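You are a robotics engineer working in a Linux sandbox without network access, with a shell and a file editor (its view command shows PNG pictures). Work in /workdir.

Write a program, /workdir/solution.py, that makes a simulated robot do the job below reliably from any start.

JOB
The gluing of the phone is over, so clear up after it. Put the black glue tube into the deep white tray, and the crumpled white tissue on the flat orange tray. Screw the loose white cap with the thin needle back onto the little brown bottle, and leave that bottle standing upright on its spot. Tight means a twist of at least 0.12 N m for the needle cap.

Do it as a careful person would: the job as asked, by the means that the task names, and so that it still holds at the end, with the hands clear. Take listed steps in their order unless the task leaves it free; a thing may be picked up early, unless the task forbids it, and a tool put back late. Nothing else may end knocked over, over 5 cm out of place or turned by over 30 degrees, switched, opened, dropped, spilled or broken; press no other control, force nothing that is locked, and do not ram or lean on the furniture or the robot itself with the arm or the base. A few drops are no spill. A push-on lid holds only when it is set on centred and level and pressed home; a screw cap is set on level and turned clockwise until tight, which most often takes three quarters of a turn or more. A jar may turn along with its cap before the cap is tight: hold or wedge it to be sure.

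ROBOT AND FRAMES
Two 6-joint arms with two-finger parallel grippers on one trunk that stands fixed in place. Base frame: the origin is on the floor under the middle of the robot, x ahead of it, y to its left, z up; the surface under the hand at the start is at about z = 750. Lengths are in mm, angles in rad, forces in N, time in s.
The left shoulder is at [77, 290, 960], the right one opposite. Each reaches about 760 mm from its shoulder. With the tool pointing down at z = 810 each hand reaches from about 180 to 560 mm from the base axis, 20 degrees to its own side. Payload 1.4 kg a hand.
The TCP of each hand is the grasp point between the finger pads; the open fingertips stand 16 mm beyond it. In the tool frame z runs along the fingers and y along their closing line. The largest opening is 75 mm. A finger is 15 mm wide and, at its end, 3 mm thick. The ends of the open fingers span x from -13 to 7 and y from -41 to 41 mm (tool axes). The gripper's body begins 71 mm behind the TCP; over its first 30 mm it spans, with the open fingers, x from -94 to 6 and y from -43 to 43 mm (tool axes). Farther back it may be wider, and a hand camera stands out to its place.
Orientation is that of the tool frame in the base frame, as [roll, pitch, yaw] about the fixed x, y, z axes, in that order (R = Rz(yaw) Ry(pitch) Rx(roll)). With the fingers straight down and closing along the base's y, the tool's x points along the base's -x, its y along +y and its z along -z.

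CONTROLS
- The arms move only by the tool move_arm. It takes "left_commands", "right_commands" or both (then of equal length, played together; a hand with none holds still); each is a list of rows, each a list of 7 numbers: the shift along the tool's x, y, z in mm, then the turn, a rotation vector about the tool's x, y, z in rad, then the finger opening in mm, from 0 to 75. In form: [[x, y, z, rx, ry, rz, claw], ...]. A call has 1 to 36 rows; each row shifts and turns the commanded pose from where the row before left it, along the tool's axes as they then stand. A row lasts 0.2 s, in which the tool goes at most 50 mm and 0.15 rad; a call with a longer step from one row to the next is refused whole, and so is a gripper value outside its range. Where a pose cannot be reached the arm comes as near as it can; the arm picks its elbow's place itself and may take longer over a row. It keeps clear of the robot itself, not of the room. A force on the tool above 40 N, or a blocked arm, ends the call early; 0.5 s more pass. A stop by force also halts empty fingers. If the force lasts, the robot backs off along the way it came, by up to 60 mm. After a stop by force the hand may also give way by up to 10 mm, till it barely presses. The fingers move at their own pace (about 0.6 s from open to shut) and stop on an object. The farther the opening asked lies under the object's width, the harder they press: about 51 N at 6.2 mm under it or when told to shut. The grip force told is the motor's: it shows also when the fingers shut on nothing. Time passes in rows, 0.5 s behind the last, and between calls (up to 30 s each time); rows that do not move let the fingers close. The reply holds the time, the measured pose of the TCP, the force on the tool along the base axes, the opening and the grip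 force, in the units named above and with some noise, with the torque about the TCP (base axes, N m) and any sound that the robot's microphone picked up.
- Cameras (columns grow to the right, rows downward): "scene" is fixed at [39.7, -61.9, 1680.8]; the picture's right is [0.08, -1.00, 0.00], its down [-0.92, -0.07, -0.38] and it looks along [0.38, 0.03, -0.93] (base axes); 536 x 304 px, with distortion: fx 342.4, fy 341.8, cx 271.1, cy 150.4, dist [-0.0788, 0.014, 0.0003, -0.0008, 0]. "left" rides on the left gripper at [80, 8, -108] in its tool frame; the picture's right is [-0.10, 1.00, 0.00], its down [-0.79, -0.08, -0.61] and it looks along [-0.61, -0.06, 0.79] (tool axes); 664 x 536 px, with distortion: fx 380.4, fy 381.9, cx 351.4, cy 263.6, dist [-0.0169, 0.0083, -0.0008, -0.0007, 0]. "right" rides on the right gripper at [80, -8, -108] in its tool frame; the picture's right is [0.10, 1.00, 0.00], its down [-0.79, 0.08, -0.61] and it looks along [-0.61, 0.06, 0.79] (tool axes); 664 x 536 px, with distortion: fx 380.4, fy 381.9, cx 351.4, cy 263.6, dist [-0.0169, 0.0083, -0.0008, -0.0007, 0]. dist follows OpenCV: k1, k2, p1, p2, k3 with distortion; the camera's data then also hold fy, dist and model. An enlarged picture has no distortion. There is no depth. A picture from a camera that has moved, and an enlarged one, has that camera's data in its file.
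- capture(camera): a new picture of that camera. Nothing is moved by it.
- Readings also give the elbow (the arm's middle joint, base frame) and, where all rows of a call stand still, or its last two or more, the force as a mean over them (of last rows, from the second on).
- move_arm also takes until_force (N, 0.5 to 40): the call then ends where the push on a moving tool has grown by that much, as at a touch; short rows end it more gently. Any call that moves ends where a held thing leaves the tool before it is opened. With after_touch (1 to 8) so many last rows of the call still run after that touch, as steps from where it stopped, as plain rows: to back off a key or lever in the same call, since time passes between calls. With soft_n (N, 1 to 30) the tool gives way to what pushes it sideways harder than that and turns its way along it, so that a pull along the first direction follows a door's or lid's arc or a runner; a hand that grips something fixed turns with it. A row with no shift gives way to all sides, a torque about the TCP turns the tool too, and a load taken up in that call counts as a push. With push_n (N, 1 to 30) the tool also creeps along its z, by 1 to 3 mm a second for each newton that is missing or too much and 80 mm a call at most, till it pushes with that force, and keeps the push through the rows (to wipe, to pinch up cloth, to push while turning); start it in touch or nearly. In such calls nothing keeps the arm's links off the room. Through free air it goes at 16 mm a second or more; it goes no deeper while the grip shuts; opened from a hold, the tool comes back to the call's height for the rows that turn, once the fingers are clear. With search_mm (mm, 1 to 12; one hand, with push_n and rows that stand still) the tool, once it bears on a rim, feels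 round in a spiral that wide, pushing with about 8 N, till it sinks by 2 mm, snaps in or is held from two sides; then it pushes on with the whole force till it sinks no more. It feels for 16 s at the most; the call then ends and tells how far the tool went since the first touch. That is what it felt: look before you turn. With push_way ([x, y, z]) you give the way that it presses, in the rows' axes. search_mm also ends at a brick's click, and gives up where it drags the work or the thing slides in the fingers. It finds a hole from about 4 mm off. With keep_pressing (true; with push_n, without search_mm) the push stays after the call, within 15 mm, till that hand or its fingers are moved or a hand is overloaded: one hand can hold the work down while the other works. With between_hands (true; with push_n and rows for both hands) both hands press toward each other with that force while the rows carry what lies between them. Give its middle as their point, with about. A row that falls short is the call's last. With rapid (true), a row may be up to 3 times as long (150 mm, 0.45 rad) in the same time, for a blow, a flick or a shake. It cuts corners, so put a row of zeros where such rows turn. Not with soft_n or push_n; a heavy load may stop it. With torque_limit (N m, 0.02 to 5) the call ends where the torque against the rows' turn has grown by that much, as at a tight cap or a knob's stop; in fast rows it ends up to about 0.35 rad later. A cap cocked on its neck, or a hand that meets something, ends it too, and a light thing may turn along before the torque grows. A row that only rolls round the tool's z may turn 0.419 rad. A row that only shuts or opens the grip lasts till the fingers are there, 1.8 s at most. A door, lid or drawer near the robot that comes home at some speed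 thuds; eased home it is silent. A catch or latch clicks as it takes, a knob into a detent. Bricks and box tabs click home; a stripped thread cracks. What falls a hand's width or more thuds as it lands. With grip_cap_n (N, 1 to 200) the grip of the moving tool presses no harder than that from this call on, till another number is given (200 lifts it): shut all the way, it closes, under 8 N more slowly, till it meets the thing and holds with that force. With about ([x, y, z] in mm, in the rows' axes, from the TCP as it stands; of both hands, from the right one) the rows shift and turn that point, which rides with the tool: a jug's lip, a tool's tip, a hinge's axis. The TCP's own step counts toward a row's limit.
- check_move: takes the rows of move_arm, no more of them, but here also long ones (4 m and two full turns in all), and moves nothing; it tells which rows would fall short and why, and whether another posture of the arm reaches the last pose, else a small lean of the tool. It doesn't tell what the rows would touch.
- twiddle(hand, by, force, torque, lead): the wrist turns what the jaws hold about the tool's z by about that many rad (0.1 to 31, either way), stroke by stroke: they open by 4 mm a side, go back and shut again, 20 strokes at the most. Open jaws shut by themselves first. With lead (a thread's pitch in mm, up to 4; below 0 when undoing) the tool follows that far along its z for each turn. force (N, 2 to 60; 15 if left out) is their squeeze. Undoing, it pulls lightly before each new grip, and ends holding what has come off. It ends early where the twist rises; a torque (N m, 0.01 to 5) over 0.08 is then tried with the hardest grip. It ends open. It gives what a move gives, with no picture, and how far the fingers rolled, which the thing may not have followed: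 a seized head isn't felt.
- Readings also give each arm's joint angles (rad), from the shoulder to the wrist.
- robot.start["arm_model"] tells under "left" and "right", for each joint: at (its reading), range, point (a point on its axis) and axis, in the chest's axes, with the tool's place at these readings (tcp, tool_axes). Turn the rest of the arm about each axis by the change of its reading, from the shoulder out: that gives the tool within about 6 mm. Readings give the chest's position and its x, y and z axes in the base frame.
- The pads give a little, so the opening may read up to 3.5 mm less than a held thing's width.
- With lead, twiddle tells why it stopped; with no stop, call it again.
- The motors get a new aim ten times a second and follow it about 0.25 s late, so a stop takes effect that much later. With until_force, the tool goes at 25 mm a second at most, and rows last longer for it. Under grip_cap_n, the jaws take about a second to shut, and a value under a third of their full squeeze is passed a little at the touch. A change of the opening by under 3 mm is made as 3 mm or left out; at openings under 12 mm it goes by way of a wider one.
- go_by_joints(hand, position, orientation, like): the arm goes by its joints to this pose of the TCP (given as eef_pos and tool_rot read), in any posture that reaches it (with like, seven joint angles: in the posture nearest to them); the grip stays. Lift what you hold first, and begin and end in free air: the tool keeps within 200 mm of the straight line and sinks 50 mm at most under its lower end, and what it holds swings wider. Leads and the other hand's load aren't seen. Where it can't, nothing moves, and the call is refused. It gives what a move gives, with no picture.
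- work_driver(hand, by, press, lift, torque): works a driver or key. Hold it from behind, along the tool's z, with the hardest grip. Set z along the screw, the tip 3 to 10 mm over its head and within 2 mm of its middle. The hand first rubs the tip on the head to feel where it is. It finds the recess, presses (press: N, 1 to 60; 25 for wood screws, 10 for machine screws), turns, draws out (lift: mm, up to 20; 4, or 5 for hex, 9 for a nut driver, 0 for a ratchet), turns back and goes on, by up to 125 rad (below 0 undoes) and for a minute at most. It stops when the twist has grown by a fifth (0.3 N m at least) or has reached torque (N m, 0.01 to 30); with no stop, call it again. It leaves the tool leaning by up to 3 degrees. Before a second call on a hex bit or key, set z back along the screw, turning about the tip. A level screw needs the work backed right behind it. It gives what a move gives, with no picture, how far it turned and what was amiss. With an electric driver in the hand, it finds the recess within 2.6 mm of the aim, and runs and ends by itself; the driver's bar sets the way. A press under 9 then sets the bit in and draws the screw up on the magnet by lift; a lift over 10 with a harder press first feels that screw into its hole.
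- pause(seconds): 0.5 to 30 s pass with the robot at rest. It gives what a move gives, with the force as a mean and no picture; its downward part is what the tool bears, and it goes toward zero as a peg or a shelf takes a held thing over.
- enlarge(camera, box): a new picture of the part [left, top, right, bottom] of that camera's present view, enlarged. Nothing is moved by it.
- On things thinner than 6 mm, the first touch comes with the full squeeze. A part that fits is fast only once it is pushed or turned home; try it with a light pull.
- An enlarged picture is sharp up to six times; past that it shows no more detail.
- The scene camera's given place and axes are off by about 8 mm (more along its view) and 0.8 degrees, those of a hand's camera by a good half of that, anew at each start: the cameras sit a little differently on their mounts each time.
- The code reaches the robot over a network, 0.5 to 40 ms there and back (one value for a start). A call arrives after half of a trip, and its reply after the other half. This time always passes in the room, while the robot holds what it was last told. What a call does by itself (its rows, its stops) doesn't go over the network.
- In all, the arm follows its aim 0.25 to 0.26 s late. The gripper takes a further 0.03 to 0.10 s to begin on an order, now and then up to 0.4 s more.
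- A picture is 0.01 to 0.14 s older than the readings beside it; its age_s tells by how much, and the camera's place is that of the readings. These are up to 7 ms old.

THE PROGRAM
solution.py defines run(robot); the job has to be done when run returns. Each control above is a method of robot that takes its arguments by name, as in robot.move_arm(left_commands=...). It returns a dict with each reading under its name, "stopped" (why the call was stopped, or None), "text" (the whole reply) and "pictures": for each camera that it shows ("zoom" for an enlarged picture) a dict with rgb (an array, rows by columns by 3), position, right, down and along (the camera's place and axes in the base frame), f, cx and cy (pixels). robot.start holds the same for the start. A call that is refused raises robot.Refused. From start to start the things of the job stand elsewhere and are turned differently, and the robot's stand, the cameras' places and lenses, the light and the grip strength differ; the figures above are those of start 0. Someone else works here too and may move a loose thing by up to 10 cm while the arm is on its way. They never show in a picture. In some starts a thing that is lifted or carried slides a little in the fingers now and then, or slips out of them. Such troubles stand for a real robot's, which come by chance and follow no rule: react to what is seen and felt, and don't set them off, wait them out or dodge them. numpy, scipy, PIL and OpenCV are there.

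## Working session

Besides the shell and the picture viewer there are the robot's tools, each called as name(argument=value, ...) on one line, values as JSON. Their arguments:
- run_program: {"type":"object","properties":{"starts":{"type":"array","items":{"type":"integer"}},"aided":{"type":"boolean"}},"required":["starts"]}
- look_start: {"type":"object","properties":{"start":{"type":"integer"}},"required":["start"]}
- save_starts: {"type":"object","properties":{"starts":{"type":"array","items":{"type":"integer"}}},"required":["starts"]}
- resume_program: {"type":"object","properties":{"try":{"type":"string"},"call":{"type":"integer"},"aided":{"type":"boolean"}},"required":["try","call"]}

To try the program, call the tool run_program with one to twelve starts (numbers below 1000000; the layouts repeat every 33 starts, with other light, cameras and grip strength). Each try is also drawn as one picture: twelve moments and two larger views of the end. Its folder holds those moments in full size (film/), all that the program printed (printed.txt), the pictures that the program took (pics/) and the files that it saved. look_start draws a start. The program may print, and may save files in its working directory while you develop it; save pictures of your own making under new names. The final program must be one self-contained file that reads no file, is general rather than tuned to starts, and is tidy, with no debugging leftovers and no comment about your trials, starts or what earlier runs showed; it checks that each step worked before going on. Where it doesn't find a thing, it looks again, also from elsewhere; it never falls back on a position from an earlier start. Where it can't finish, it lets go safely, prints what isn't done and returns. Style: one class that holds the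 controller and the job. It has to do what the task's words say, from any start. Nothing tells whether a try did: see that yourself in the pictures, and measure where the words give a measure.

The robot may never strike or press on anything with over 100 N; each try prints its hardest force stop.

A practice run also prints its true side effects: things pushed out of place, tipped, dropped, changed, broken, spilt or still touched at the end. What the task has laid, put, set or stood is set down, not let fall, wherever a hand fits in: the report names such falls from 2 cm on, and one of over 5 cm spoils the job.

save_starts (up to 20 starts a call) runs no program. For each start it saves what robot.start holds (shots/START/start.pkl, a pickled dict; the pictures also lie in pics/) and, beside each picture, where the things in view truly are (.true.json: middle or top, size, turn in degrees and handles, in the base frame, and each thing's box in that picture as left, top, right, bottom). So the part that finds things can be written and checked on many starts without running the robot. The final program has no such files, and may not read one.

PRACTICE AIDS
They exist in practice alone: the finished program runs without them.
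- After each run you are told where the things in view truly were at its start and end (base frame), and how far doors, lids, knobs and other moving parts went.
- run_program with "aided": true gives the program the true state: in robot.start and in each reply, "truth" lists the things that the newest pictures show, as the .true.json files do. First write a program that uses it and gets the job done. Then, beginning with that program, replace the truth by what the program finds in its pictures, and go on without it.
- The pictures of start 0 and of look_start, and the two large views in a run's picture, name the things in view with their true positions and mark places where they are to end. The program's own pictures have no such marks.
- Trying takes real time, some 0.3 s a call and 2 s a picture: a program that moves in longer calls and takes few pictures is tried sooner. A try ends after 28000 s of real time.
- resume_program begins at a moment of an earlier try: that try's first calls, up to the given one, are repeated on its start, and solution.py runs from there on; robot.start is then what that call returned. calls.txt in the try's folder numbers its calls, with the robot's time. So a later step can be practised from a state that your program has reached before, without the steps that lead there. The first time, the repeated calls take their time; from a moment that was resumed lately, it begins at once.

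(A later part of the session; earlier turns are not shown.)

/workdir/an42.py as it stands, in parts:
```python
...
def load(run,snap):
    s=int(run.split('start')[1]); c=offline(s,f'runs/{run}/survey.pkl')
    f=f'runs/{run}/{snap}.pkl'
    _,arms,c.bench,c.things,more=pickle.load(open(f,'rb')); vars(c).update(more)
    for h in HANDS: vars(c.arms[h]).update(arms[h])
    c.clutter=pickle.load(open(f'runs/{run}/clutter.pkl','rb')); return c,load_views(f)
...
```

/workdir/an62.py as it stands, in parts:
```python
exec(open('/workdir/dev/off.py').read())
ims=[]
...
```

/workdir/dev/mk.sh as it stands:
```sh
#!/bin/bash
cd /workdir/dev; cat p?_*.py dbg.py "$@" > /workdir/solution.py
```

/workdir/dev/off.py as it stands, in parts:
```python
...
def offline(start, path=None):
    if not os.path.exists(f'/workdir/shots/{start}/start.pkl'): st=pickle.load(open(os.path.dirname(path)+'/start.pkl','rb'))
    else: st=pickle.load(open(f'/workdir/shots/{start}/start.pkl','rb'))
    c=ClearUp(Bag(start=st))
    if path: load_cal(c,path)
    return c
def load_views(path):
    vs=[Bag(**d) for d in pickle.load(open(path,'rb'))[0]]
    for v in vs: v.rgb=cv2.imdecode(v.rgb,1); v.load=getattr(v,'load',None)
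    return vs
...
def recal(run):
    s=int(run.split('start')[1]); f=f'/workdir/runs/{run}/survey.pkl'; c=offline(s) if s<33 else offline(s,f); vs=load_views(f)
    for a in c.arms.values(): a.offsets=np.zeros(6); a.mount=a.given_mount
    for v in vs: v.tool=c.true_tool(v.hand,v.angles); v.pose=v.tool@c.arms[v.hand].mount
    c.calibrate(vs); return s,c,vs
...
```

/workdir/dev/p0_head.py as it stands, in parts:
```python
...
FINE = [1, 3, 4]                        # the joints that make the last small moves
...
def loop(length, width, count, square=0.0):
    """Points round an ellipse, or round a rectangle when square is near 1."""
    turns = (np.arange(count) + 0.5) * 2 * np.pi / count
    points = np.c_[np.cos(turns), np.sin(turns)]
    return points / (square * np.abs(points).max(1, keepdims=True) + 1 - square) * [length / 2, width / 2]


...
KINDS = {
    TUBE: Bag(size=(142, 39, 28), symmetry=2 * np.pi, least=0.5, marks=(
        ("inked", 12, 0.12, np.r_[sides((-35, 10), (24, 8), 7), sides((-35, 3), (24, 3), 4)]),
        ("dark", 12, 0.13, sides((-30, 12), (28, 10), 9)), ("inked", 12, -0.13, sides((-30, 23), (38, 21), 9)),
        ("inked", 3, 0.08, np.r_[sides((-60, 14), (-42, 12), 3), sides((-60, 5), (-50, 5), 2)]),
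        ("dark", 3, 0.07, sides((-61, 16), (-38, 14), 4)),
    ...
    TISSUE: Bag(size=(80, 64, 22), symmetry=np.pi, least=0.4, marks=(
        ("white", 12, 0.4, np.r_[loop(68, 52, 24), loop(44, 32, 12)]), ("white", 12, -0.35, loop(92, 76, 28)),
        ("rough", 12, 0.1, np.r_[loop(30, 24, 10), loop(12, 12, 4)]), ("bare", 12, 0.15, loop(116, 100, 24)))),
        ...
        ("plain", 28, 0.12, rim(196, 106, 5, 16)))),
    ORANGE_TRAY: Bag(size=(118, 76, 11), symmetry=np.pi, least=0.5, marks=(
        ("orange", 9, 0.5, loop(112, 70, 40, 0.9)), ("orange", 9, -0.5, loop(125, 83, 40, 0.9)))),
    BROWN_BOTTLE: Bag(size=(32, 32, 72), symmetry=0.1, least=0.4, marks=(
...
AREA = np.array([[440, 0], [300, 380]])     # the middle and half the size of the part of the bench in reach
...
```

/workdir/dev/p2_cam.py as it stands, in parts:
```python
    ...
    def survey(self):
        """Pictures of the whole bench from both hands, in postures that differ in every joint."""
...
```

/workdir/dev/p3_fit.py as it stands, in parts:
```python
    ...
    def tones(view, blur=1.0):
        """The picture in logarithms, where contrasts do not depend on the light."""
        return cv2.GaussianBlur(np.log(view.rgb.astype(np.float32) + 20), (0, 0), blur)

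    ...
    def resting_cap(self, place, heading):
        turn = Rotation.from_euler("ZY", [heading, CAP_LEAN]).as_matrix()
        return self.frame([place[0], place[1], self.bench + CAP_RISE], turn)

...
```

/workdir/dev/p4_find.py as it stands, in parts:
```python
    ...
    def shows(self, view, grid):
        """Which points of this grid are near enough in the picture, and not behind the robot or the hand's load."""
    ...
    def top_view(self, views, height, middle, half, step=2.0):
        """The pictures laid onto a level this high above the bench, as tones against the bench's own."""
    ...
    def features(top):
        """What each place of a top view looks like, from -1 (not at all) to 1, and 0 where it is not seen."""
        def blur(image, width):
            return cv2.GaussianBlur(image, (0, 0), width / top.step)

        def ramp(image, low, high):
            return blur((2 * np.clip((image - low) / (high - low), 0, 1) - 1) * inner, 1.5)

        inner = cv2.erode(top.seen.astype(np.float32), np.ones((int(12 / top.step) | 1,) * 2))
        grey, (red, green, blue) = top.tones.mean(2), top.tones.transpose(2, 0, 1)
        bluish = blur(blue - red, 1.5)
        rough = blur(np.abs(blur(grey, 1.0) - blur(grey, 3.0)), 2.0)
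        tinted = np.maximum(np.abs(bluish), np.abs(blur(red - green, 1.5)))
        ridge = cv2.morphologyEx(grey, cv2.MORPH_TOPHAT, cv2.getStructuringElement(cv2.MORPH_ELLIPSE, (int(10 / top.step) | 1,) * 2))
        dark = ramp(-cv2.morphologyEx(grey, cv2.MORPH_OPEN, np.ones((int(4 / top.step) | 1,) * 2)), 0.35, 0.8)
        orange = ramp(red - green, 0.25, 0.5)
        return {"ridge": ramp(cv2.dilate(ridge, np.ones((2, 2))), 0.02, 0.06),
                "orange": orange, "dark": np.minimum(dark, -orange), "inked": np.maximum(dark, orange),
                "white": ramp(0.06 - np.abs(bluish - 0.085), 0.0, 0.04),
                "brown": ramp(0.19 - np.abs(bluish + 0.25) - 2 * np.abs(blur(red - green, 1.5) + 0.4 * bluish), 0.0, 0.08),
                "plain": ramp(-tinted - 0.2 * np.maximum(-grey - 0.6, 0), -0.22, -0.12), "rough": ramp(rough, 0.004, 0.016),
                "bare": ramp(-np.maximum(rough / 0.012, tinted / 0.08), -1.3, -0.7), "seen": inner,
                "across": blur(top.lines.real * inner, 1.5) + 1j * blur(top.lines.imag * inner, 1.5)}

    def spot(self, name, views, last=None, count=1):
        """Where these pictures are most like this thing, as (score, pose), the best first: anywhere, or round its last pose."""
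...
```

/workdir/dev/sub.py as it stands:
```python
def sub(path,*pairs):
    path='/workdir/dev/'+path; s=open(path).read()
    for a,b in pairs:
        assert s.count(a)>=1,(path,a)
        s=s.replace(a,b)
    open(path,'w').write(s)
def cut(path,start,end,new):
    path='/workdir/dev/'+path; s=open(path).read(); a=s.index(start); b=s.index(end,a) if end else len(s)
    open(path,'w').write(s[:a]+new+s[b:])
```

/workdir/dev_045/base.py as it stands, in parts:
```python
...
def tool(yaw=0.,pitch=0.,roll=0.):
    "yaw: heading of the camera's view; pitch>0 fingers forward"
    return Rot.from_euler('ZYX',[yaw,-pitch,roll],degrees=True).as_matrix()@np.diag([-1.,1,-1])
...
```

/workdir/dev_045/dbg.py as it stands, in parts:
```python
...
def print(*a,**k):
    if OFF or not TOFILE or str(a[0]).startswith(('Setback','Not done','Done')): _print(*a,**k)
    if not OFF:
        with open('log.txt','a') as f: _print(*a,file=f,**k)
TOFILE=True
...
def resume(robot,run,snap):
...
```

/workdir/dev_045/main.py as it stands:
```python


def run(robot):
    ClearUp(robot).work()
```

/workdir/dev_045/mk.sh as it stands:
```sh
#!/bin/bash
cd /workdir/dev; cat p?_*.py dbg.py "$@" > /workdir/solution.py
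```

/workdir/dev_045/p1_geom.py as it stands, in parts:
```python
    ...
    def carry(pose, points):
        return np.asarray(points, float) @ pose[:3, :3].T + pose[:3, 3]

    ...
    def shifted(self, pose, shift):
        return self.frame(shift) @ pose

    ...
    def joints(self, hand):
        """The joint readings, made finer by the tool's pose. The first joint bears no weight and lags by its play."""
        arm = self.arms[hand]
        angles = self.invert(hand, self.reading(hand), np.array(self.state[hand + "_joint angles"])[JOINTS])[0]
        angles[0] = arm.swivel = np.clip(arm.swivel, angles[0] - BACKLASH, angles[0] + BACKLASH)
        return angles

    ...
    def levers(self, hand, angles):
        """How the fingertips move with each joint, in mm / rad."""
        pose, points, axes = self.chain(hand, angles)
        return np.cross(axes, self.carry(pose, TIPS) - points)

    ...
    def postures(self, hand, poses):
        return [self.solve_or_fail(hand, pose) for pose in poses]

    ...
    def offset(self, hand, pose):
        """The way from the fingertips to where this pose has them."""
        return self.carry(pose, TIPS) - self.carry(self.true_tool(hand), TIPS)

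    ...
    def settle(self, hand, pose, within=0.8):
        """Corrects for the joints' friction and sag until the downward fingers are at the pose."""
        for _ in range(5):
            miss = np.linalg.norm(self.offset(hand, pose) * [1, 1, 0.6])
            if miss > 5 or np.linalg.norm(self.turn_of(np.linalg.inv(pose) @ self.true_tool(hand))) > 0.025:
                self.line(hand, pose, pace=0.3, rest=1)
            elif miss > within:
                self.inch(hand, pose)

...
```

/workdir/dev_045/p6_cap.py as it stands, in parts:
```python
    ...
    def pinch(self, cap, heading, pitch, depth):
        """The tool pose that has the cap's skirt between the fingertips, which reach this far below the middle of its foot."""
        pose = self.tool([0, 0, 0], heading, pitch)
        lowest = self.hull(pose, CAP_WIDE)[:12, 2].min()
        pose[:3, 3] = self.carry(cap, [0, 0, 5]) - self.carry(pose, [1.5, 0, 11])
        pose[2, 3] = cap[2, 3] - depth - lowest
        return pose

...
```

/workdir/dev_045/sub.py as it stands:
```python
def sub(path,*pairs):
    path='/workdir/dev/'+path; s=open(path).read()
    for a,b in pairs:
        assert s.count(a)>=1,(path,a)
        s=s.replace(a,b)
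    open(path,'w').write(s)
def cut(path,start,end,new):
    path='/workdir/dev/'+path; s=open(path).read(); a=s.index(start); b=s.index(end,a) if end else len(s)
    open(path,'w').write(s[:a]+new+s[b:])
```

```bash
cd /workdir; cat > an63.py <<'E'
exec(open('/workdir/dev/off.py').read())
name=NAMES[int(sys.argv[1])]; ims=[]; k=KINDS[name]
for run in sys.argv[3:]:
    s=int(run.split('start')[1]); f=f'runs/{run}/survey.pkl'; c=offline(s,f); vs=load_views(f); c.bench=pickle.load(open(f,'rb'))[2]
    r=c.spot(name,vs,None,2)
    top=c.top_view(vs,k.marks[0][1],AREA[0],AREA[1]+90,2.0); ft=c.features(top)
    for sc,p in r:
        x,y=((p[:2,3]-top.corner)/2).astype(int); cut=np.s_[y-40:y+40,x-40:x+40]; t=top.tones[cut]
        im=(np.clip(np.exp(t)*200,0,255).astype(np.uint8)*top.seen[cut][...,None])[...,::-1]
        im=cv2.resize(np.hstack([im,np.dstack([(ft[j][cut]*127+128).astype(np.uint8) for j in sys.argv[2].split(',')])]),None,fx=2,fy=2)
        cv2.putText(im,'%s %.2f'%(run[4:],sc),(2,12),0,.4,(0,0,255),1); ims.append(im)
    print(run,['%.2f %s'%(x[0],x[1][:2,3].round()) for x in r])
while len(ims)%4: ims.append(ims[0]*0)
cv2.imwrite('s.png',np.vstack([np.hstack(ims[i:i+4]) for i in range(0,len(ims),4)]))
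E
python an63.py 1 white,rough,bare 042_start3 045_start5 043_start15 042_start14 047_start1 051_start128 047_start13 043_start27
```

```text
042_start3 ['0.69 [617. 281.]', '0.62 [ 394. -336.]']
045_start5 ['0.64 [624. 283.]', '0.52 [ 408. -339.]']
043_start15 ['0.88 [243. 243.]', '0.64 [ 517. -358.]']
042_start14 ['0.91 [264. 241.]', '0.59 [ 534. -358.]']
047_start1 ['0.90 [262. 242.]', '0.58 [ 522. -366.]']
051_start128 ['0.77 [244. 247.]', '0.53 [ 520. -357.]']
047_start13 ['0.80 [626. 272.]', '0.50 [ 396. -342.]']
043_start27 ['0.91 [260. 238.]', '0.57 [ 508. -375.]']
```

View /workdir/s.png

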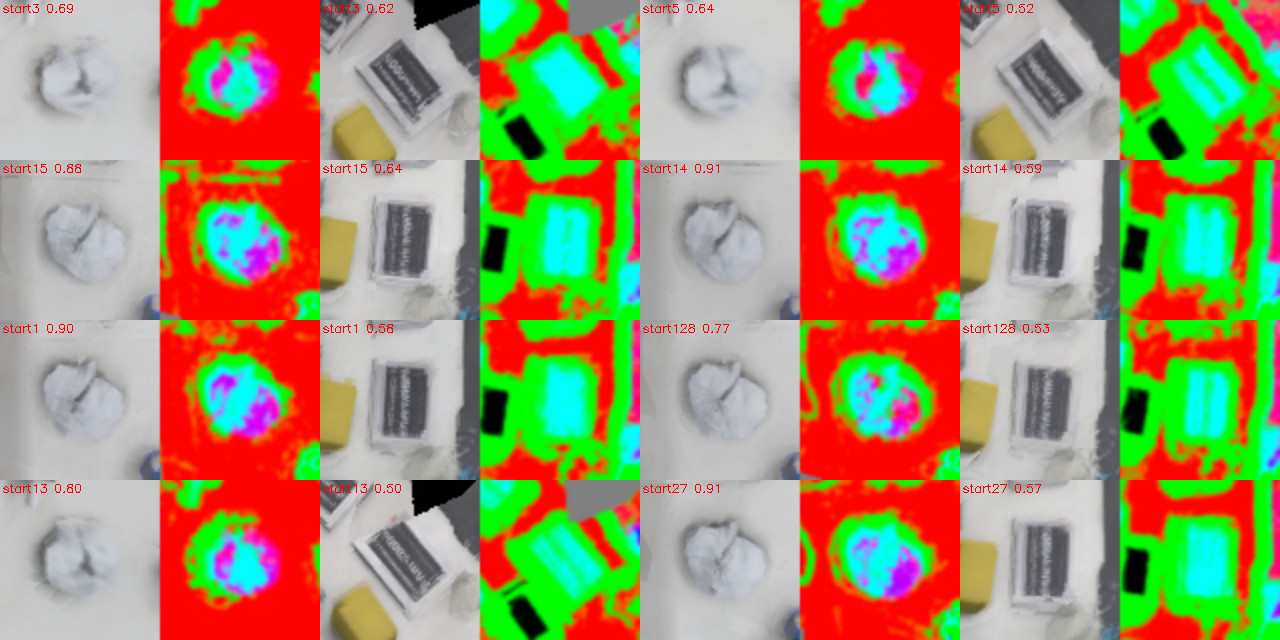

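```bash
cd /workdir; cat an50.py; cat > an64.py <<'E'
exec(open('/workdir/dev/off.py').read())
# scores of every saved single look at its "last" pose: an64 nameIdx RUN...
name=NAMES[int(sys.argv[1])]
for run in sys.argv[2:]:
    s=int(run.split('start')[1]); f=f'runs/{run}/survey.pkl'; c=offline(s,f); out=[]
    for f in sorted(glob.glob(f'runs/{run}/look*.pkl')):
        _,arms,c.bench,c.things=pickle.load(open(f,'rb'))[:4]; v=load_views(f)[0]
        if name not in c.things or (v.load and v.load.name==name): continue
        last=c.things[name]; _,level,_,points=KINDS[name].marks[0]
        if np.linalg.norm(v.tool[:2,3]-last[:2,3])>110 or c.shows(v,c.carry(last,np.insert(points,2,level,axis=1))[None]).mean()<.3: continue
        sc,p=c.spot(name,[v],last)[0]; out.append('%s:%.2f(%d,%d)'%(f[-6:-4],sc,*(p-last)[:2,3]))
    print(run[4:],*out,flush=True)
E
R="045_start5 045_start20 045_start23 047_start1 047_start13 047_start30 047_start4 047_start8 047_start9"; python an64.py 1 $R
cat > /tmp/e.py <<'E'
exec(open('/workdir/dev/sub.py').read())
sub('p4_find.py',('"white": ramp(0.06 - np.abs(bluish - 0.085), 0.0, 0.04),','"white": ramp(0.06 - np.abs(bluish - 0.085) - 0.25 * np.maximum(-blur(grey, 3.0) - 0.5, 0), 0.0, 0.04),'))
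sub('p0_head.py',('np.r_[loop(68, 52, 24), loop(44, 32, 12)]','np.r_[loop(62, 50, 24), loop(40, 30, 12), loop(16, 12, 4)]'),('symmetry=np.pi, least=0.5, marks=(\n        ("orange"','symmetry=np.pi, least=0.35, marks=(\n        ("orange"'))
E
python /tmp/e.py; python an64.py 1 $R; python an63.py 1 white,rough,bare 042_start3 045_start5 043_start15 042_start14 047_start1 051_start128 047_start13 043_start27
```

```text
exec(open('/workdir/dev/off.py').read())
# tissue top views from the looks that were used for it
rows=[]
for run in sys.argv[1:]:
    s=int(run.split('start')[1]); c=offline(s,f'runs/{run}/survey.pkl')
    sv=pickle.load(open(f'runs/{run}/survey.pkl','rb')); home=sv[3][TISSUE]
    ims=[]
    for f in sorted(glob.glob(f'runs/{run}/look*.pkl')):
        v=load_views(f)[0]; _,_,c.bench,c.things=pickle.load(open(f,'rb'))[:4]
        if TISSUE not in c.things or v.load: continue
        last=c.things[TISSUE]
        if np.linalg.norm(c.carry(v.tool,TIPS)[:2]-last[:2,3])>110 or v.opening<60: continue
        try: sc,p=c.spot(TISSUE,[v],last)[0]
        except Setback: continue
        top=c.top_view([v],12,last[:2,3],np.array([80,80]),1.0)
        im=(np.clip(np.exp(top.tones)*200,0,255).astype(np.uint8)*top.seen[...,None])[...,::-1].copy()
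        ft=c.features(top)
        for u in c.carry(p,np.c_[loop(80,64,40),np.zeros(40)])[:,:2]-top.corner: cv2.circle(im,tuple(np.int32(u)),1,(0,0,255),-1)
        cv2.putText(im,'%s %s %.2f'%(run[-4:],f[-6:-4],sc),(2,12),0,.4,(0,255,0),1)
        ims.append(np.hstack([im,np.dstack([(ft[k]*127+128).astype(np.uint8) for k in ('white','rough','white')])]))
        if len(ims)==4: break
    while len(ims)<4: ims.append(np.zeros((160,320,3),np.uint8))
    rows.append(np.hstack(ims))
cv2.imwrite('s.png',np.vstack(rows))
start5 15:0.81(1,5) 16:0.67(-3,-3) 18:0.68(8,13) 19:0.68(0,0)
start20 13:0.78(1,4) 14:0.50(-3,-3) 16:0.73(16,7) 17:0.73(0,0) 18:0.71(-1,-2) 19:0.75(0,0)
start23 20:0.64(-1,5) 21:0.48(-3,-2) 22:0.71(11,6) 23:0.67(-1,1) 29:0.75(15,-15) 30:0.70(12,-15) 31:0.71(15,-12) 32:0.57(17,-11)
start1 06:0.75(0,0) 07:0.83(0,0) 13:0.73(5,-1) 14:0.74(0,0)
start13 13:0.74(0,2) 14:0.65(-2,0) 16:0.73(25,1) 17:0.69(23,-5) 18:0.71(26,-1) 22:0.70(0,1) 24:0.64(3,3) 25:0.67(-3,5) 28:0.71(-4,-4) 29:0.71(0,-2) 31:0.70(1,0) 32:0.70(0,0)
start30 08:0.73(1,2) 09:0.66(-2,0) 15:0.63(1,0) 16:0.64(0,0)
start4 06:0.67(1,0) 07:0.61(-1,-1) 09:0.70(1,-5) 10:0.70(0,0)
start8 06:0.87(0,0) 07:0.72(0,0) 09:0.66(10,-4) 10:0.66(0,0) 11:0.63(0,-3) 12:0.64(4,1) 13:0.66(2,-1)
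start9 06:0.73(1,1) 07:0.58(0,-1) 18:0.68(4,0) 19:0.68(0,0) 36:0.52(-5,6)
start5 15:0.84(3,6) 16:0.71(-3,-1) 18:0.70(10,16) 19:0.70(2,3)
start20 13:0.81(1,4) 14:0.54(-2,-1) 16:0.74(16,8) 17:0.73(0,0) 18:0.76(0,-1) 19:0.79(0,1)
start23 20:0.69(1,5) 21:0.46(-1,-2) 22:0.72(10,7) 23:0.65(-3,2) 29:0.76(15,-15) 30:0.73(11,-13) 31:0.71(14,-10) 32:0.63(18,-10)
start1 06:0.76(-1,0) 07:0.85(-1,0) 13:0.77(8,-1) 14:0.77(2,0)
start13 13:0.76(0,4) 14:0.68(0,2) 16:0.74(27,5) 17:0.72(23,-5) 18:0.74(26,-1) 22:0.73(0,1) 24:0.65(3,4) 25:0.68(-4,4) 28:0.73(-4,-5) 29:0.72(0,-3) 31:0.73(0,0) 32:0.73(0,0)
start30 08:0.73(0,3) 09:0.69(-4,-2) 15:0.63(5,0) 16:0.69(4,-1)
start4 06:0.68(1,1) 07:0.63(-2,-1) 09:0.72(2,-5) 10:0.72(0,0)
start8 06:0.88(0,0) 07:0.72(1,1) 09:0.69(10,-5) 10:0.69(0,0) 11:0.65(0,-3) 12:0.69(4,-2) 13:0.67(2,-2)
start9 06:0.74(1,2) 07:0.56(-1,-1) 18:0.71(10,0) 19:0.71(4,1) 36:0.55(-5,7)
042_start3 ['0.74 [616. 281.]', '0.30 [ 722. -170.]']
045_start5 ['0.70 [625. 284.]', '0.40 [606. 285.]']
043_start15 ['0.91 [243. 243.]', '0.51 [224. 239.]']
042_start14 ['0.91 [266. 241.]', '0.54 [248. 238.]']
047_start1 ['0.91 [262. 242.]', '0.52 [244. 239.]']
051_start128 ['0.78 [242. 247.]', '0.43 [224. 244.]']
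047_start13 ['0.85 [625. 272.]', '0.44 [606. 272.]']
043_start27 ['0.91 [260. 238.]', '0.53 [242. 237.]']
```

```bash
cd /workdir; cat > dev/r5.py <<'E'
def run(robot):
    global TOFILE; TOFILE=False
    c=resume(robot,'047_start55','f004'); h='left'; arm=c.arms[h]
    cap=c.resting_cap([490,-7],np.radians(16)); cap[2,3]-=2
    pose=c.pinch(cap,np.radians(16),np.radians(12),-1.2)
    _play=c.play
    def play(hand,postures,**k):
        a=c.joints(h); l=arm.lead.copy(); r=_play(hand,postures,**k)
        if postures: print('want',(postures[-1]-a)*1e3,'got',(c.joints(h)-a)*1e3,'lead',l*1e3,'->',arm.lead*1e3,'off',c.offset(h,pose),c.state[h+'_ft_force'])
        return r
    c.play=play
    print(c.joints(h), c.offset(h,pose), c.levers(h,c.joints(h))[FINE])
    c.settle(h,pose,0.6)
    for d in ([0,0,10],[0,0,14],[2,0,12],[0,0,8]):
        print('--',d); base=pose; pose=c.shifted(base,d); c.settle(h,pose,.6); pose=base
E
dev/mk.sh r5.py
```

```text
(no output)
```

resume_program(try="047_start55", call=530, aided=true)

```text
start 55: the program crashed; ended at 943 s after 2 calls; force stops 0; side effects: none; picture: runs/052_start55/film.png
truly, at the start (base frame, mm): black glue tube middle [592.0, 137.0, 760.0], turned 161.0 degrees; white tray top [675.0, -62.0, 753.0], turned 45.0 degrees; crumpled tissue middle [638.0, 267.0, 758.0]; silicone parts tray middle [320.0, 68.0, 755.0], turned 76.0 degrees; needle bottle middle [452.0, -67.0, 774.0], turned -6.0 degrees; cap of the black glue tube middle [577.0, 195.0, 766.0], turned 161.0 degrees; alcohol pad tin middle [424.0, -219.0, 757.0], turned 45.0 degrees; cleaning sponge middle [353.0, -283.0, 761.0]; needle cap middle [482.0, -6.0, 763.0], turned 48.0 degrees; lid middle [541.0, -220.0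, 860.0], turned -135.0 degrees; alcohol bottle middle [541.0, -220.0, 806.0], turned -135.0 degrees; big plastic cup middle [503.0, -275.0, 785.0], turned 45.0 degrees; lid middle [593.0, -188.0, 831.0], turned -135.0 degrees; small plastic cup middle [458.0, -317.0, 770.0], turned 45.0 degrees; spare battery middle [399.0, -357.0, 752.0], turned 49.0 degrees; toothbrush middle [251.0, -378.0, 758.0], turned 49.0 degrees
truly, at the end (base frame, mm): black glue tube middle [666.0, -73.0, 764.0], turned 94.0 degrees; white tray top [675.0, -63.0, 753.0], turned 45.0 degrees; crumpled tissue middle [638.0, 267.0, 758.0]; silicone parts tray middle [320.0, 68.0, 755.0], turned 76.0 degrees; needle bottle middle [452.0, -67.0, 774.0], turned -6.0 degrees; needle cap middle [482.0, -6.0, 763.0], turned 48.0 degrees; cap of the black glue tube middle [609.0, -92.0, 769.0], turned 94.0 degrees; white tray middle [675.0, -63.0, 766.0], turned 45.0 degrees; flux bottle middle [593.0, -188.0, 791.0], turned -135.0 degrees; lid middle [593.0, -188.0, 831.0], turned -135.0 degrees; alcohol bottle middle [541.0, -220.0, 806.0], turned -135.0 degrees; alcohol pad tin middle [424.0, -219.0, 757.0], turned 45.0 degrees; lid middle [541.0, -220.0, 860.0], turned -135.0 degrees; big plastic cup middle [503.0, -275.0, 785.0], turned 45.0 degrees; rosin pot middle [638.0, -240.0, 758.0], turned 45.0 degrees; power supply plug middle [764.0, 120.0, 783.0], turned 45.0 degrees
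[-0.61 -0.29  2.01  1.23  1.59 -0.02] [ 271.41 -417.29 -222.86] [[  13.58    9.45 -179.6 ]
 [-211.81 -147.36   -3.68]
 [-103.55  147.58    3.83]]
want [ 1209.66  1555.97 -1393.45  -139.52   166.14   879.92] got [1073.96  858.89 -361.04 -474.31  146.8   842.72] lead [ -7.31   1.77 -13.     8.    -3.38  -4.38] -> [  9.  17. -13.   8.   9.   9.] off [  79.88 -118.39  -65.45] [-3.8, 3.4, 0.0]
Traceback (most recent call last):
  File "solution.py", line 1763, in run
    c.settle(h,pose,0.6)
    ~~~~~~~~^^^^^^^^^^^^
  File "solution.py", line 347, in settle
    self.line(hand, pose, pace=0.3, rest=1)
    ~~~~~~~~~^^^^^^^^^^^^^^^^^^^^^^^^^^^^^^
  File "solution.py", line 319, in line
    self.follow(hand, self.postures(hand, [pose]), **options)
    ~~~~~~~~~~~^^^^^^^^^^^^^^^^^^^^^^^^^^^^^^^^^^^^^^^^^^^^^^
  File "solution.py", line 312, in follow
    raise Setback(f"the {hand} arm fell short")
<run_path>.Setback: the left arm fell short
```

```bash
cd /workdir; grep " pick " runs/047_start55/log.txt | tail -5; sed -i "s/h='left'/h='right'/; s/np.radians(12)/np.radians(17)/" dev/r5.py; dev/mk.sh r5.py
```

```text
176.3 pick right (540,117,19|h39 p38 r0)
912.1 pick right (489,-7,21|h6 p12 r-0)
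945.3 pick left (488,-7,19|h6 p17 r-0)
973.0 pick right (487,-8,19|h6 p17 r0)
1016.1 pick right (324,-87,20|h36 p-8 r0)
```

resume_program(try="047_start55", call=530, aided=true)

```text
start 55: the program ran to its end; ended at 961 s after 23 calls; force stops 0; side effects: none; picture: runs/053_start55/film.png
truly, at the start (base frame, mm): black glue tube middle [592.0, 137.0, 760.0], turned 161.0 degrees; white tray top [675.0, -62.0, 753.0], turned 45.0 degrees; crumpled tissue middle [638.0, 267.0, 758.0]; silicone parts tray middle [320.0, 68.0, 755.0], turned 76.0 degrees; needle bottle middle [452.0, -67.0, 774.0], turned -6.0 degrees; cap of the black glue tube middle [577.0, 195.0, 766.0], turned 161.0 degrees; alcohol pad tin middle [424.0, -219.0, 757.0], turned 45.0 degrees; cleaning sponge middle [353.0, -283.0, 761.0]; needle cap middle [482.0, -6.0, 763.0], turned 48.0 degrees; lid middle [541.0, -220.0, 860.0], turned -135.0 degrees; alcohol bottle middle [541.0, -220.0, 806.0], turned -135.0 degrees; big plastic cup middle [503.0, -275.0, 785.0], turned 45.0 degrees; lid middle [593.0, -188.0, 831.0], turned -135.0 degrees; small plastic cup middle [458.0, -317.0, 770.0], turned 45.0 degrees; spare battery middle [399.0, -357.0, 752.0], turned 49.0 degrees; toothbrush middle [251.0, -378.0, 758.0], turned 49.0 degrees
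truly, at the end (base frame, mm): black glue tube middle [666.0, -73.0, 764.0], turned 94.0 degrees; white tray top [675.0, -63.0, 753.0], turned 45.0 degrees; crumpled tissue middle [638.0, 267.0, 758.0]; silicone parts tray middle [320.0, 68.0, 755.0], turned 76.0 degrees; needle bottle middle [452.0, -67.0, 774.0], turned -6.0 degrees; needle cap middle [482.0, -6.0, 763.0], turned 48.0 degrees; cap of the black glue tube middle [609.0, -92.0, 769.0], turned 94.0 degrees; white tray middle [675.0, -63.0, 766.0], turned 45.0 degrees; flux bottle middle [593.0, -188.0, 791.0], turned -135.0 degrees; lid middle [593.0, -188.0, 831.0], turned -135.0 degrees; alcohol bottle middle [541.0, -220.0, 806.0], turned -135.0 degrees; alcohol pad tin middle [424.0, -219.0, 757.0], turned 45.0 degrees; lid middle [541.0, -220.0, 860.0], turned -135.0 degrees; big plastic cup middle [503.0, -275.0, 785.0], turned 45.0 degrees; rosin pot middle [638.0, -240.0, 758.0], turned 45.0 degrees; power supply plug middle [764.0, 120.0, 783.0], turned 45.0 degrees
1  -1.76] -> [-3.01 -8.96 -8.2   2.35  2.82  0.04] off [-0.92 -0.37  0.04] [8.1, 7.2, -1.4]
want [ 0.   -0.5   0.    4.18 -1.37  0.  ] got [ 0.   -3.53  4.47  0.13 -3.31  0.53] lead [-3.01 -8.96 -8.2   2.35  2.82  0.04] -> [ -3.01  -5.94 -12.67   8.    -2.56  -0.48] off [ 0.07 -0.43 -0.51] [7.2, 4.5, -0.7]
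-- [2, 0, 12]
want [ 0.    5.91  0.   -9.91  8.67  0.  ] got [  0.     0.01   2.16 -14.38   8.16  -1.  ] lead [ -3.01  -5.94 -12.67   8.    -2.56  -0.48] -> [ -3.01  14.4  -13.     0.47   5.01   0.51] off [-1.18 -0.84 -2.4 ] [-2.3, -1.7, 0.0]
want [ 0.    4.3   0.    2.66 -0.1   0.  ] got [ 0.    1.74 -5.    5.35 -0.07 -0.83] lead [ -3.01  14.4  -13.     0.47   5.01   0.51] -> [-3.01 16.96 -8.    1.32  4.97  1.35] off [-1.12 -0.77 -2.71] [-3.1, -3.2, 1.7]
want [ 0.    4.99  0.    1.83 -0.21  0.  ] got [ 0.    3.07 -5.69 -0.57 -0.12  1.9 ] lead [-3.01 16.96 -8.    1.32  4.97  1.35] -> [-3.01 17.   -2.31  6.4   4.88 -0.56] off [-2.22 -1.65 -2.75] [1.2, -0.1, 1.3]
want [0.   4.43 0.   7.81 0.12 0.  ] got [0.   3.43 3.4  9.66 1.97 1.4 ] lead [-3.01 17.   -2.31  6.4   4.88 -0.56] -> [-3.01 17.   -5.71  4.55  3.03 -1.96] off [1.05 0.95 0.22] [-5.5, -4.1, 0.2]
want [ 0.    0.1   0.   -5.6  -0.83  0.  ] got [  0.     9.88 -16.77  -0.93   2.02   0.59] lead [-3.01 17.   -5.71  4.55  3.03 -1.96] -> [-3.01  7.21 11.07 -8.    0.17 -2.55] off [-2.2  -0.87  0.61] [0.2, 0.1, 1.0]
-- [0, 0, 8]
want [ 0.    5.11  0.   11.9  -9.82  0.  ] got [ 0.   -2.32 10.74 12.14 -8.45  0.  ] lead [-3.01  7.21 11.07 -8.    0.17 -2.55] -> [-3.01 14.64  0.33  3.76 -5.87 -2.55] off [ 1.65  1.31 -1.27] [-3.1, -1.5, 1.0]
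want [  0.     3.39   0.   -10.75  -0.48   0.  ] got [ 0.   13.04 -9.82 -3.17 -3.17 -0.02] lead [-3.01 14.64  0.33  3.76 -5.87 -2.55] -> [-3.01  5.   10.15 -8.   -3.19 -2.53] off [0.82 0.05 2.57] [-5.6, -4.3, 0.6]
want [ 0.   -4.98  0.    0.96  2.42  0.  ] got [  0.    -1.9   16.19 -19.41   3.85  -0.19] lead [-3.01  5.   10.15 -8.   -3.19 -2.53] -> [ -3.01 -11.58  -6.04   8.     3.07  -2.34] off [0.4  0.61 5.41] [4.1, 4.4, -1.3]
want [  0.   -10.93   0.     5.59  -1.43   0.  ] got [ 0.   -1.93 -1.03 10.79 -5.23 -0.86] lead [ -3.01 -11.58  -6.04   8.     3.07  -2.34] -> [ -3.01 -17.    -5.01   2.8   -0.7   -1.48] off [2.57 1.01 4.47] [0.0, -0.3, -2.9]
want [ 0.   -8.17  0.   -4.39  3.86  0.  ] got [  0.   -13.21  -3.79  -8.21   3.69  -0.29] lead [ -3.01 -17.    -5.01   2.8   -0.7   -1.48] -> [ -3.01 -11.97  -1.22  -0.18   4.68  -1.19] off [-2.68 -1.77 -3.45] [1.5, 0.7, -1.8]
```

```bash
cd /workdir; cut -c1-230 runs/053_start55/printed.txt | head -30
```

```text
[0.62 1.2  0.74 0.95 1.7  0.47] [1.21 0.87 0.14] [[-159.53 -113.82 -519.65]
 [-209.46 -149.44  -23.24]
 [ 104.55 -148.24    3.93]]
want [  11.48 -142.01  290.07 -259.07   -6.3  -175.5 ] got [  11.49 -131.17  282.52 -252.46   -6.64 -174.72] lead [-0.   -8.08 -3.96  0.69  0.63  0.65] -> [  4.49 -17.    13.    -8.    -4.16  -5.27] off [1.33 0.79 3.66] [5.6, 4.2,
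want [ 0.   -6.96  0.   -0.65  0.8   0.  ] got [ 0.56 -3.22  5.23 -2.92  0.48  0.42] lead [  4.49 -17.    13.    -8.    -4.16  -5.27] -> [  3.93 -17.     7.77  -5.73  -3.84  -5.7 ] off [1.71 0.78 3.35] [2.9, 0.9, -1.9]
want [ 0.   -6.19  0.   -2.47  2.09  0.  ] got [  0.12 -13.67   7.35  -9.69   2.83  -1.7 ] lead [  3.93 -17.     7.77  -5.73  -3.84  -5.7 ] -> [ 3.81 -9.52  0.41  1.49  3.76 -4.  ] off [-0.9  -0.39 -1.84] [5.7, 3.2, -1.9]
want [ 0.    3.39  0.    1.2  -1.2   0.  ] got [ 4.79  1.5   2.15  4.51 -0.85 -0.18] lead [ 3.81 -9.52  0.41  1.49  3.76 -4.  ] -> [-0.99 10.38 -1.73  0.7  -4.84 -3.81] off [ 2.37 -1.36 -0.37] [0.1, -0.8, 0.7]
want [ 0.    1.5   0.   -5.67 13.86  0.  ] got [  0.    -0.73   2.7  -13.41  10.78  -1.27] lead [-0.99 10.38 -1.73  0.7  -4.84 -3.81] -> [-0.99 12.61 -4.44  3.74  7.58 -2.54] off [-0.9  -1.22 -0.46] [-3.4, -2.5, 0.7]
-- [0, 0, 10]
want [ -5.49 -10.19 -20.96  41.43 -12.91   1.96] got [ -3.37  -4.34 -14.96  43.9  -12.86   7.63] lead [-0.99 12.61 -4.44  3.74  7.58 -2.54] -> [ -6.61 -14.35 -10.44   1.27  -4.55  -1.17] off [3.85 1.04 4.65] [-0.8, -0.6, -2.4]
want [ 0.   -8.09  0.   -8.71  8.01  0.  ] got [ -1.62 -10.15  -1.24 -10.58   7.33  -1.22] lead [ -6.61 -14.35 -10.44   1.27  -4.55  -1.17] -> [ -4.99 -12.29  -9.2   -2.13   5.17   0.05] off [-1.55 -0.01 -1.11] [1.1, 2.1, -1.1]
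want [ 0.    1.64  0.    3.84 -5.04  0.  ] got [-1.63  3.25 -6.5   0.94 -7.26 -1.81] lead [ -4.99 -12.29  -9.2   -2.13   5.17   0.05] -> [-3.37  6.89 -2.7   6.9  -2.28  1.86] off [-2.33 -0.98 -1.18] [2.3, 1.5, 0.2]
want [ 0.    1.33  0.    8.81 -3.2   0.  ] got [ 0.   -1.28  2.75  5.8  -0.37  0.3 ] lead [-3.37  6.89 -2.7   6.9  -2.28  1.86] -> [-3.37  9.51 -5.45  8.   -7.32  1.56] off [-0.56  0.13 -0.9 ] [-2.8, -2.3, 0.1]
want [ 0.    1.65  0.    0.3  -2.42  0.  ] got [ 0.    0.81 -5.02  6.49 -6.22 -0.44] lead [-3.37  9.51 -5.45  8.   -7.32  1.56] -> [-3.37 10.35 -0.42  1.81 -3.52  2.01] off [ 0.21 -0.66 -1.64] [3.2, 2.4, 1.4]
-- [0, 0, 14]
want [ 0.   -4.86  0.    4.33  3.65  0.  ] got [ 0.   -3.23  5.07  1.05  5.74  3.76] lead [-3.37 10.35 -0.42  1.81 -3.52  2.01] -> [ -3.37 -10.13  -5.49   7.28   2.41  -1.76] off [0.73 0.74 2.12] [6.7, 4.7, -1.3]
want [ 0.   -3.98  0.   -1.16 -0.95  0.  ] got [-0.35 -5.15  2.71 -7.5  -1.37 -1.8 ] lead [ -3.37 -10.13  -5.49   7.28   2.41  -1.76] -> [-3.01 -8.96 -8.2   2.35  2.82  0.04] off [-0.92 -0.37  0.04] [8.1, 7.2, -1.4]
want [ 0.   -0.5   0.    4.18 -1.37  0.  ] got [ 0.   -3.53  4.47  0.13 -3.31  0.53] lead [-3.01 -8.96 -8.2   2.35  2.82  0.04] -> [ -3.01  -5.94 -12.67   8.    -2.56  -0.48] off [ 0.07 -0.43 -0.51] [7.2, 4.5, -0.7]
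-- [2, 0, 12]
want [ 0.    5.91  0.   -9.91  8.67  0.  ] got [  0.     0.01   2.16 -14.38   8.16  -1.  ] lead [ -3.01  -5.94 -12.67   8.    -2.56  -0.48] -> [ -3.01  14.4  -13.     0.47   5.01   0.51] off [-1.18 -0.84 -2.4 ] [-2.3, -1.7, 0.0]
want [ 0.    4.3   0.    2.66 -0.1   0.  ] got [ 0.    1.74 -5.    5.35 -0.07 -0.83] lead [ -3.01  14.4  -13.     0.47   5.01   0.51] -> [-3.01 16.96 -8.    1.32  4.97  1.35] off [-1.12 -0.77 -2.71] [-3.1, -3.2, 1.7]
want [ 0.    4.99  0.    1.83 -0.21  0.  ] got [ 0.    3.07 -5.69 -0.57 -0.12  1.9 ] lead [-3.01 16.96 -8.    1.32  4.97  1.35] -> [-3.01 17.   -2.31  6.4   4.88 -0.56] off [-2.22 -1.65 -2.75] [1.2, -0.1, 1.3]
want [0.   4.43 0.   7.81 0.12 0.  ] got [0.   3.43 3.4  9.66 1.97 1.4 ] lead [-3.01 17.   -2.31  6.4   4.88 -0.56] -> [-3.01 17.   -5.71  4.55  3.03 -1.96] off [1.05 0.95 0.22] [-5.5, -4.1, 0.2]
want [ 0.    0.1   0.   -5.6  -0.83  0.  ] got [  0.     9.88 -16.77  -0.93   2.02   0.59] lead [-3.01 17.   -5.71  4.55  3.03 -1.96] -> [-3.01  7.21 11.07 -8.    0.17 -2.55] off [-2.2  -0.87  0.61] [0.2, 0.1, 1.0]
-- [0, 0, 8]
want [ 0.    5.11  0.   11.9  -9.82  0.  ] got [ 0.   -2.32 10.74 12.14 -8.45  0.  ] lead [-3.01  7.21 11.07 -8.    0.17 -2.55] -> [-3.01 14.64  0.33  3.76 -5.87 -2.55] off [ 1.65  1.31 -1.27] [-3.1, -1.5, 1.0]
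want [  0.     3.39   0.   -10.75  -0.48   0.  ] got [ 0.   13.04 -9.82 -3.17 -3.17 -0.02] lead [-3.01 14.64  0.33  3.76 -5.87 -2.55] -> [-3.01  5.   10.15 -8.   -3.19 -2.53] off [0.82 0.05 2.57] [-5.6, -4.3, 0.6]
want [ 0.   -4.98  0.    0.96  2.42  0.  ] got [  0.    -1.9   16.19 -19.41   3.85  -0.19] lead [-3.01  5.   10.15 -8.   -3.19 -2.53] -> [ -3.01 -11.58  -6.04   8.     3.07  -2.34] off [0.4  0.61 5.41] [4.1, 4.4, -1.3]
want [  0.   -10.93   0.     5.59  -1.43   0.  ] got [ 0.   -1.93 -1.03 10.79 -5.23 -0.86] lead [ -3.01 -11.58  -6.04   8.     3.07  -2.34] -> [ -3.01 -17.    -5.01   2.8   -0.7   -1.48] off [2.57 1.01 4.47] [0.0, -0.3, -2.9]
want [ 0.   -8.17  0.   -4.39  3.86  0.  ] got [  0.   -13.21  -3.79  -8.21   3.69  -0.29] lead [ -3.01 -17.    -5.01   2.8   -0.7   -1.48] -> [ -3.01 -11.97  -1.22  -0.18   4.68  -1.19] off [-2.68 -1.77 -3.45] [1.5, 0.7, -1.8]
```

```bash
cd /workdir; cat > /tmp/e.py <<'E'
exec(open('/workdir/dev/sub.py').read())
sub('p1_geom.py',('''        """Corrects for the joints' friction and sag until the downward fingers are at the pose."""
        for _ in range(5):''','''        """Corrects for the joints' friction and sag until the downward fingers are at the pose, or in the end near it."""
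        for count in range(10):'''),('            elif miss > within:\n','            elif miss > max(within, 0.4 * (count - 2)):\n'))
E
python /tmp/e.py; dev/mk.sh main.py
```

```text
(no output)
```

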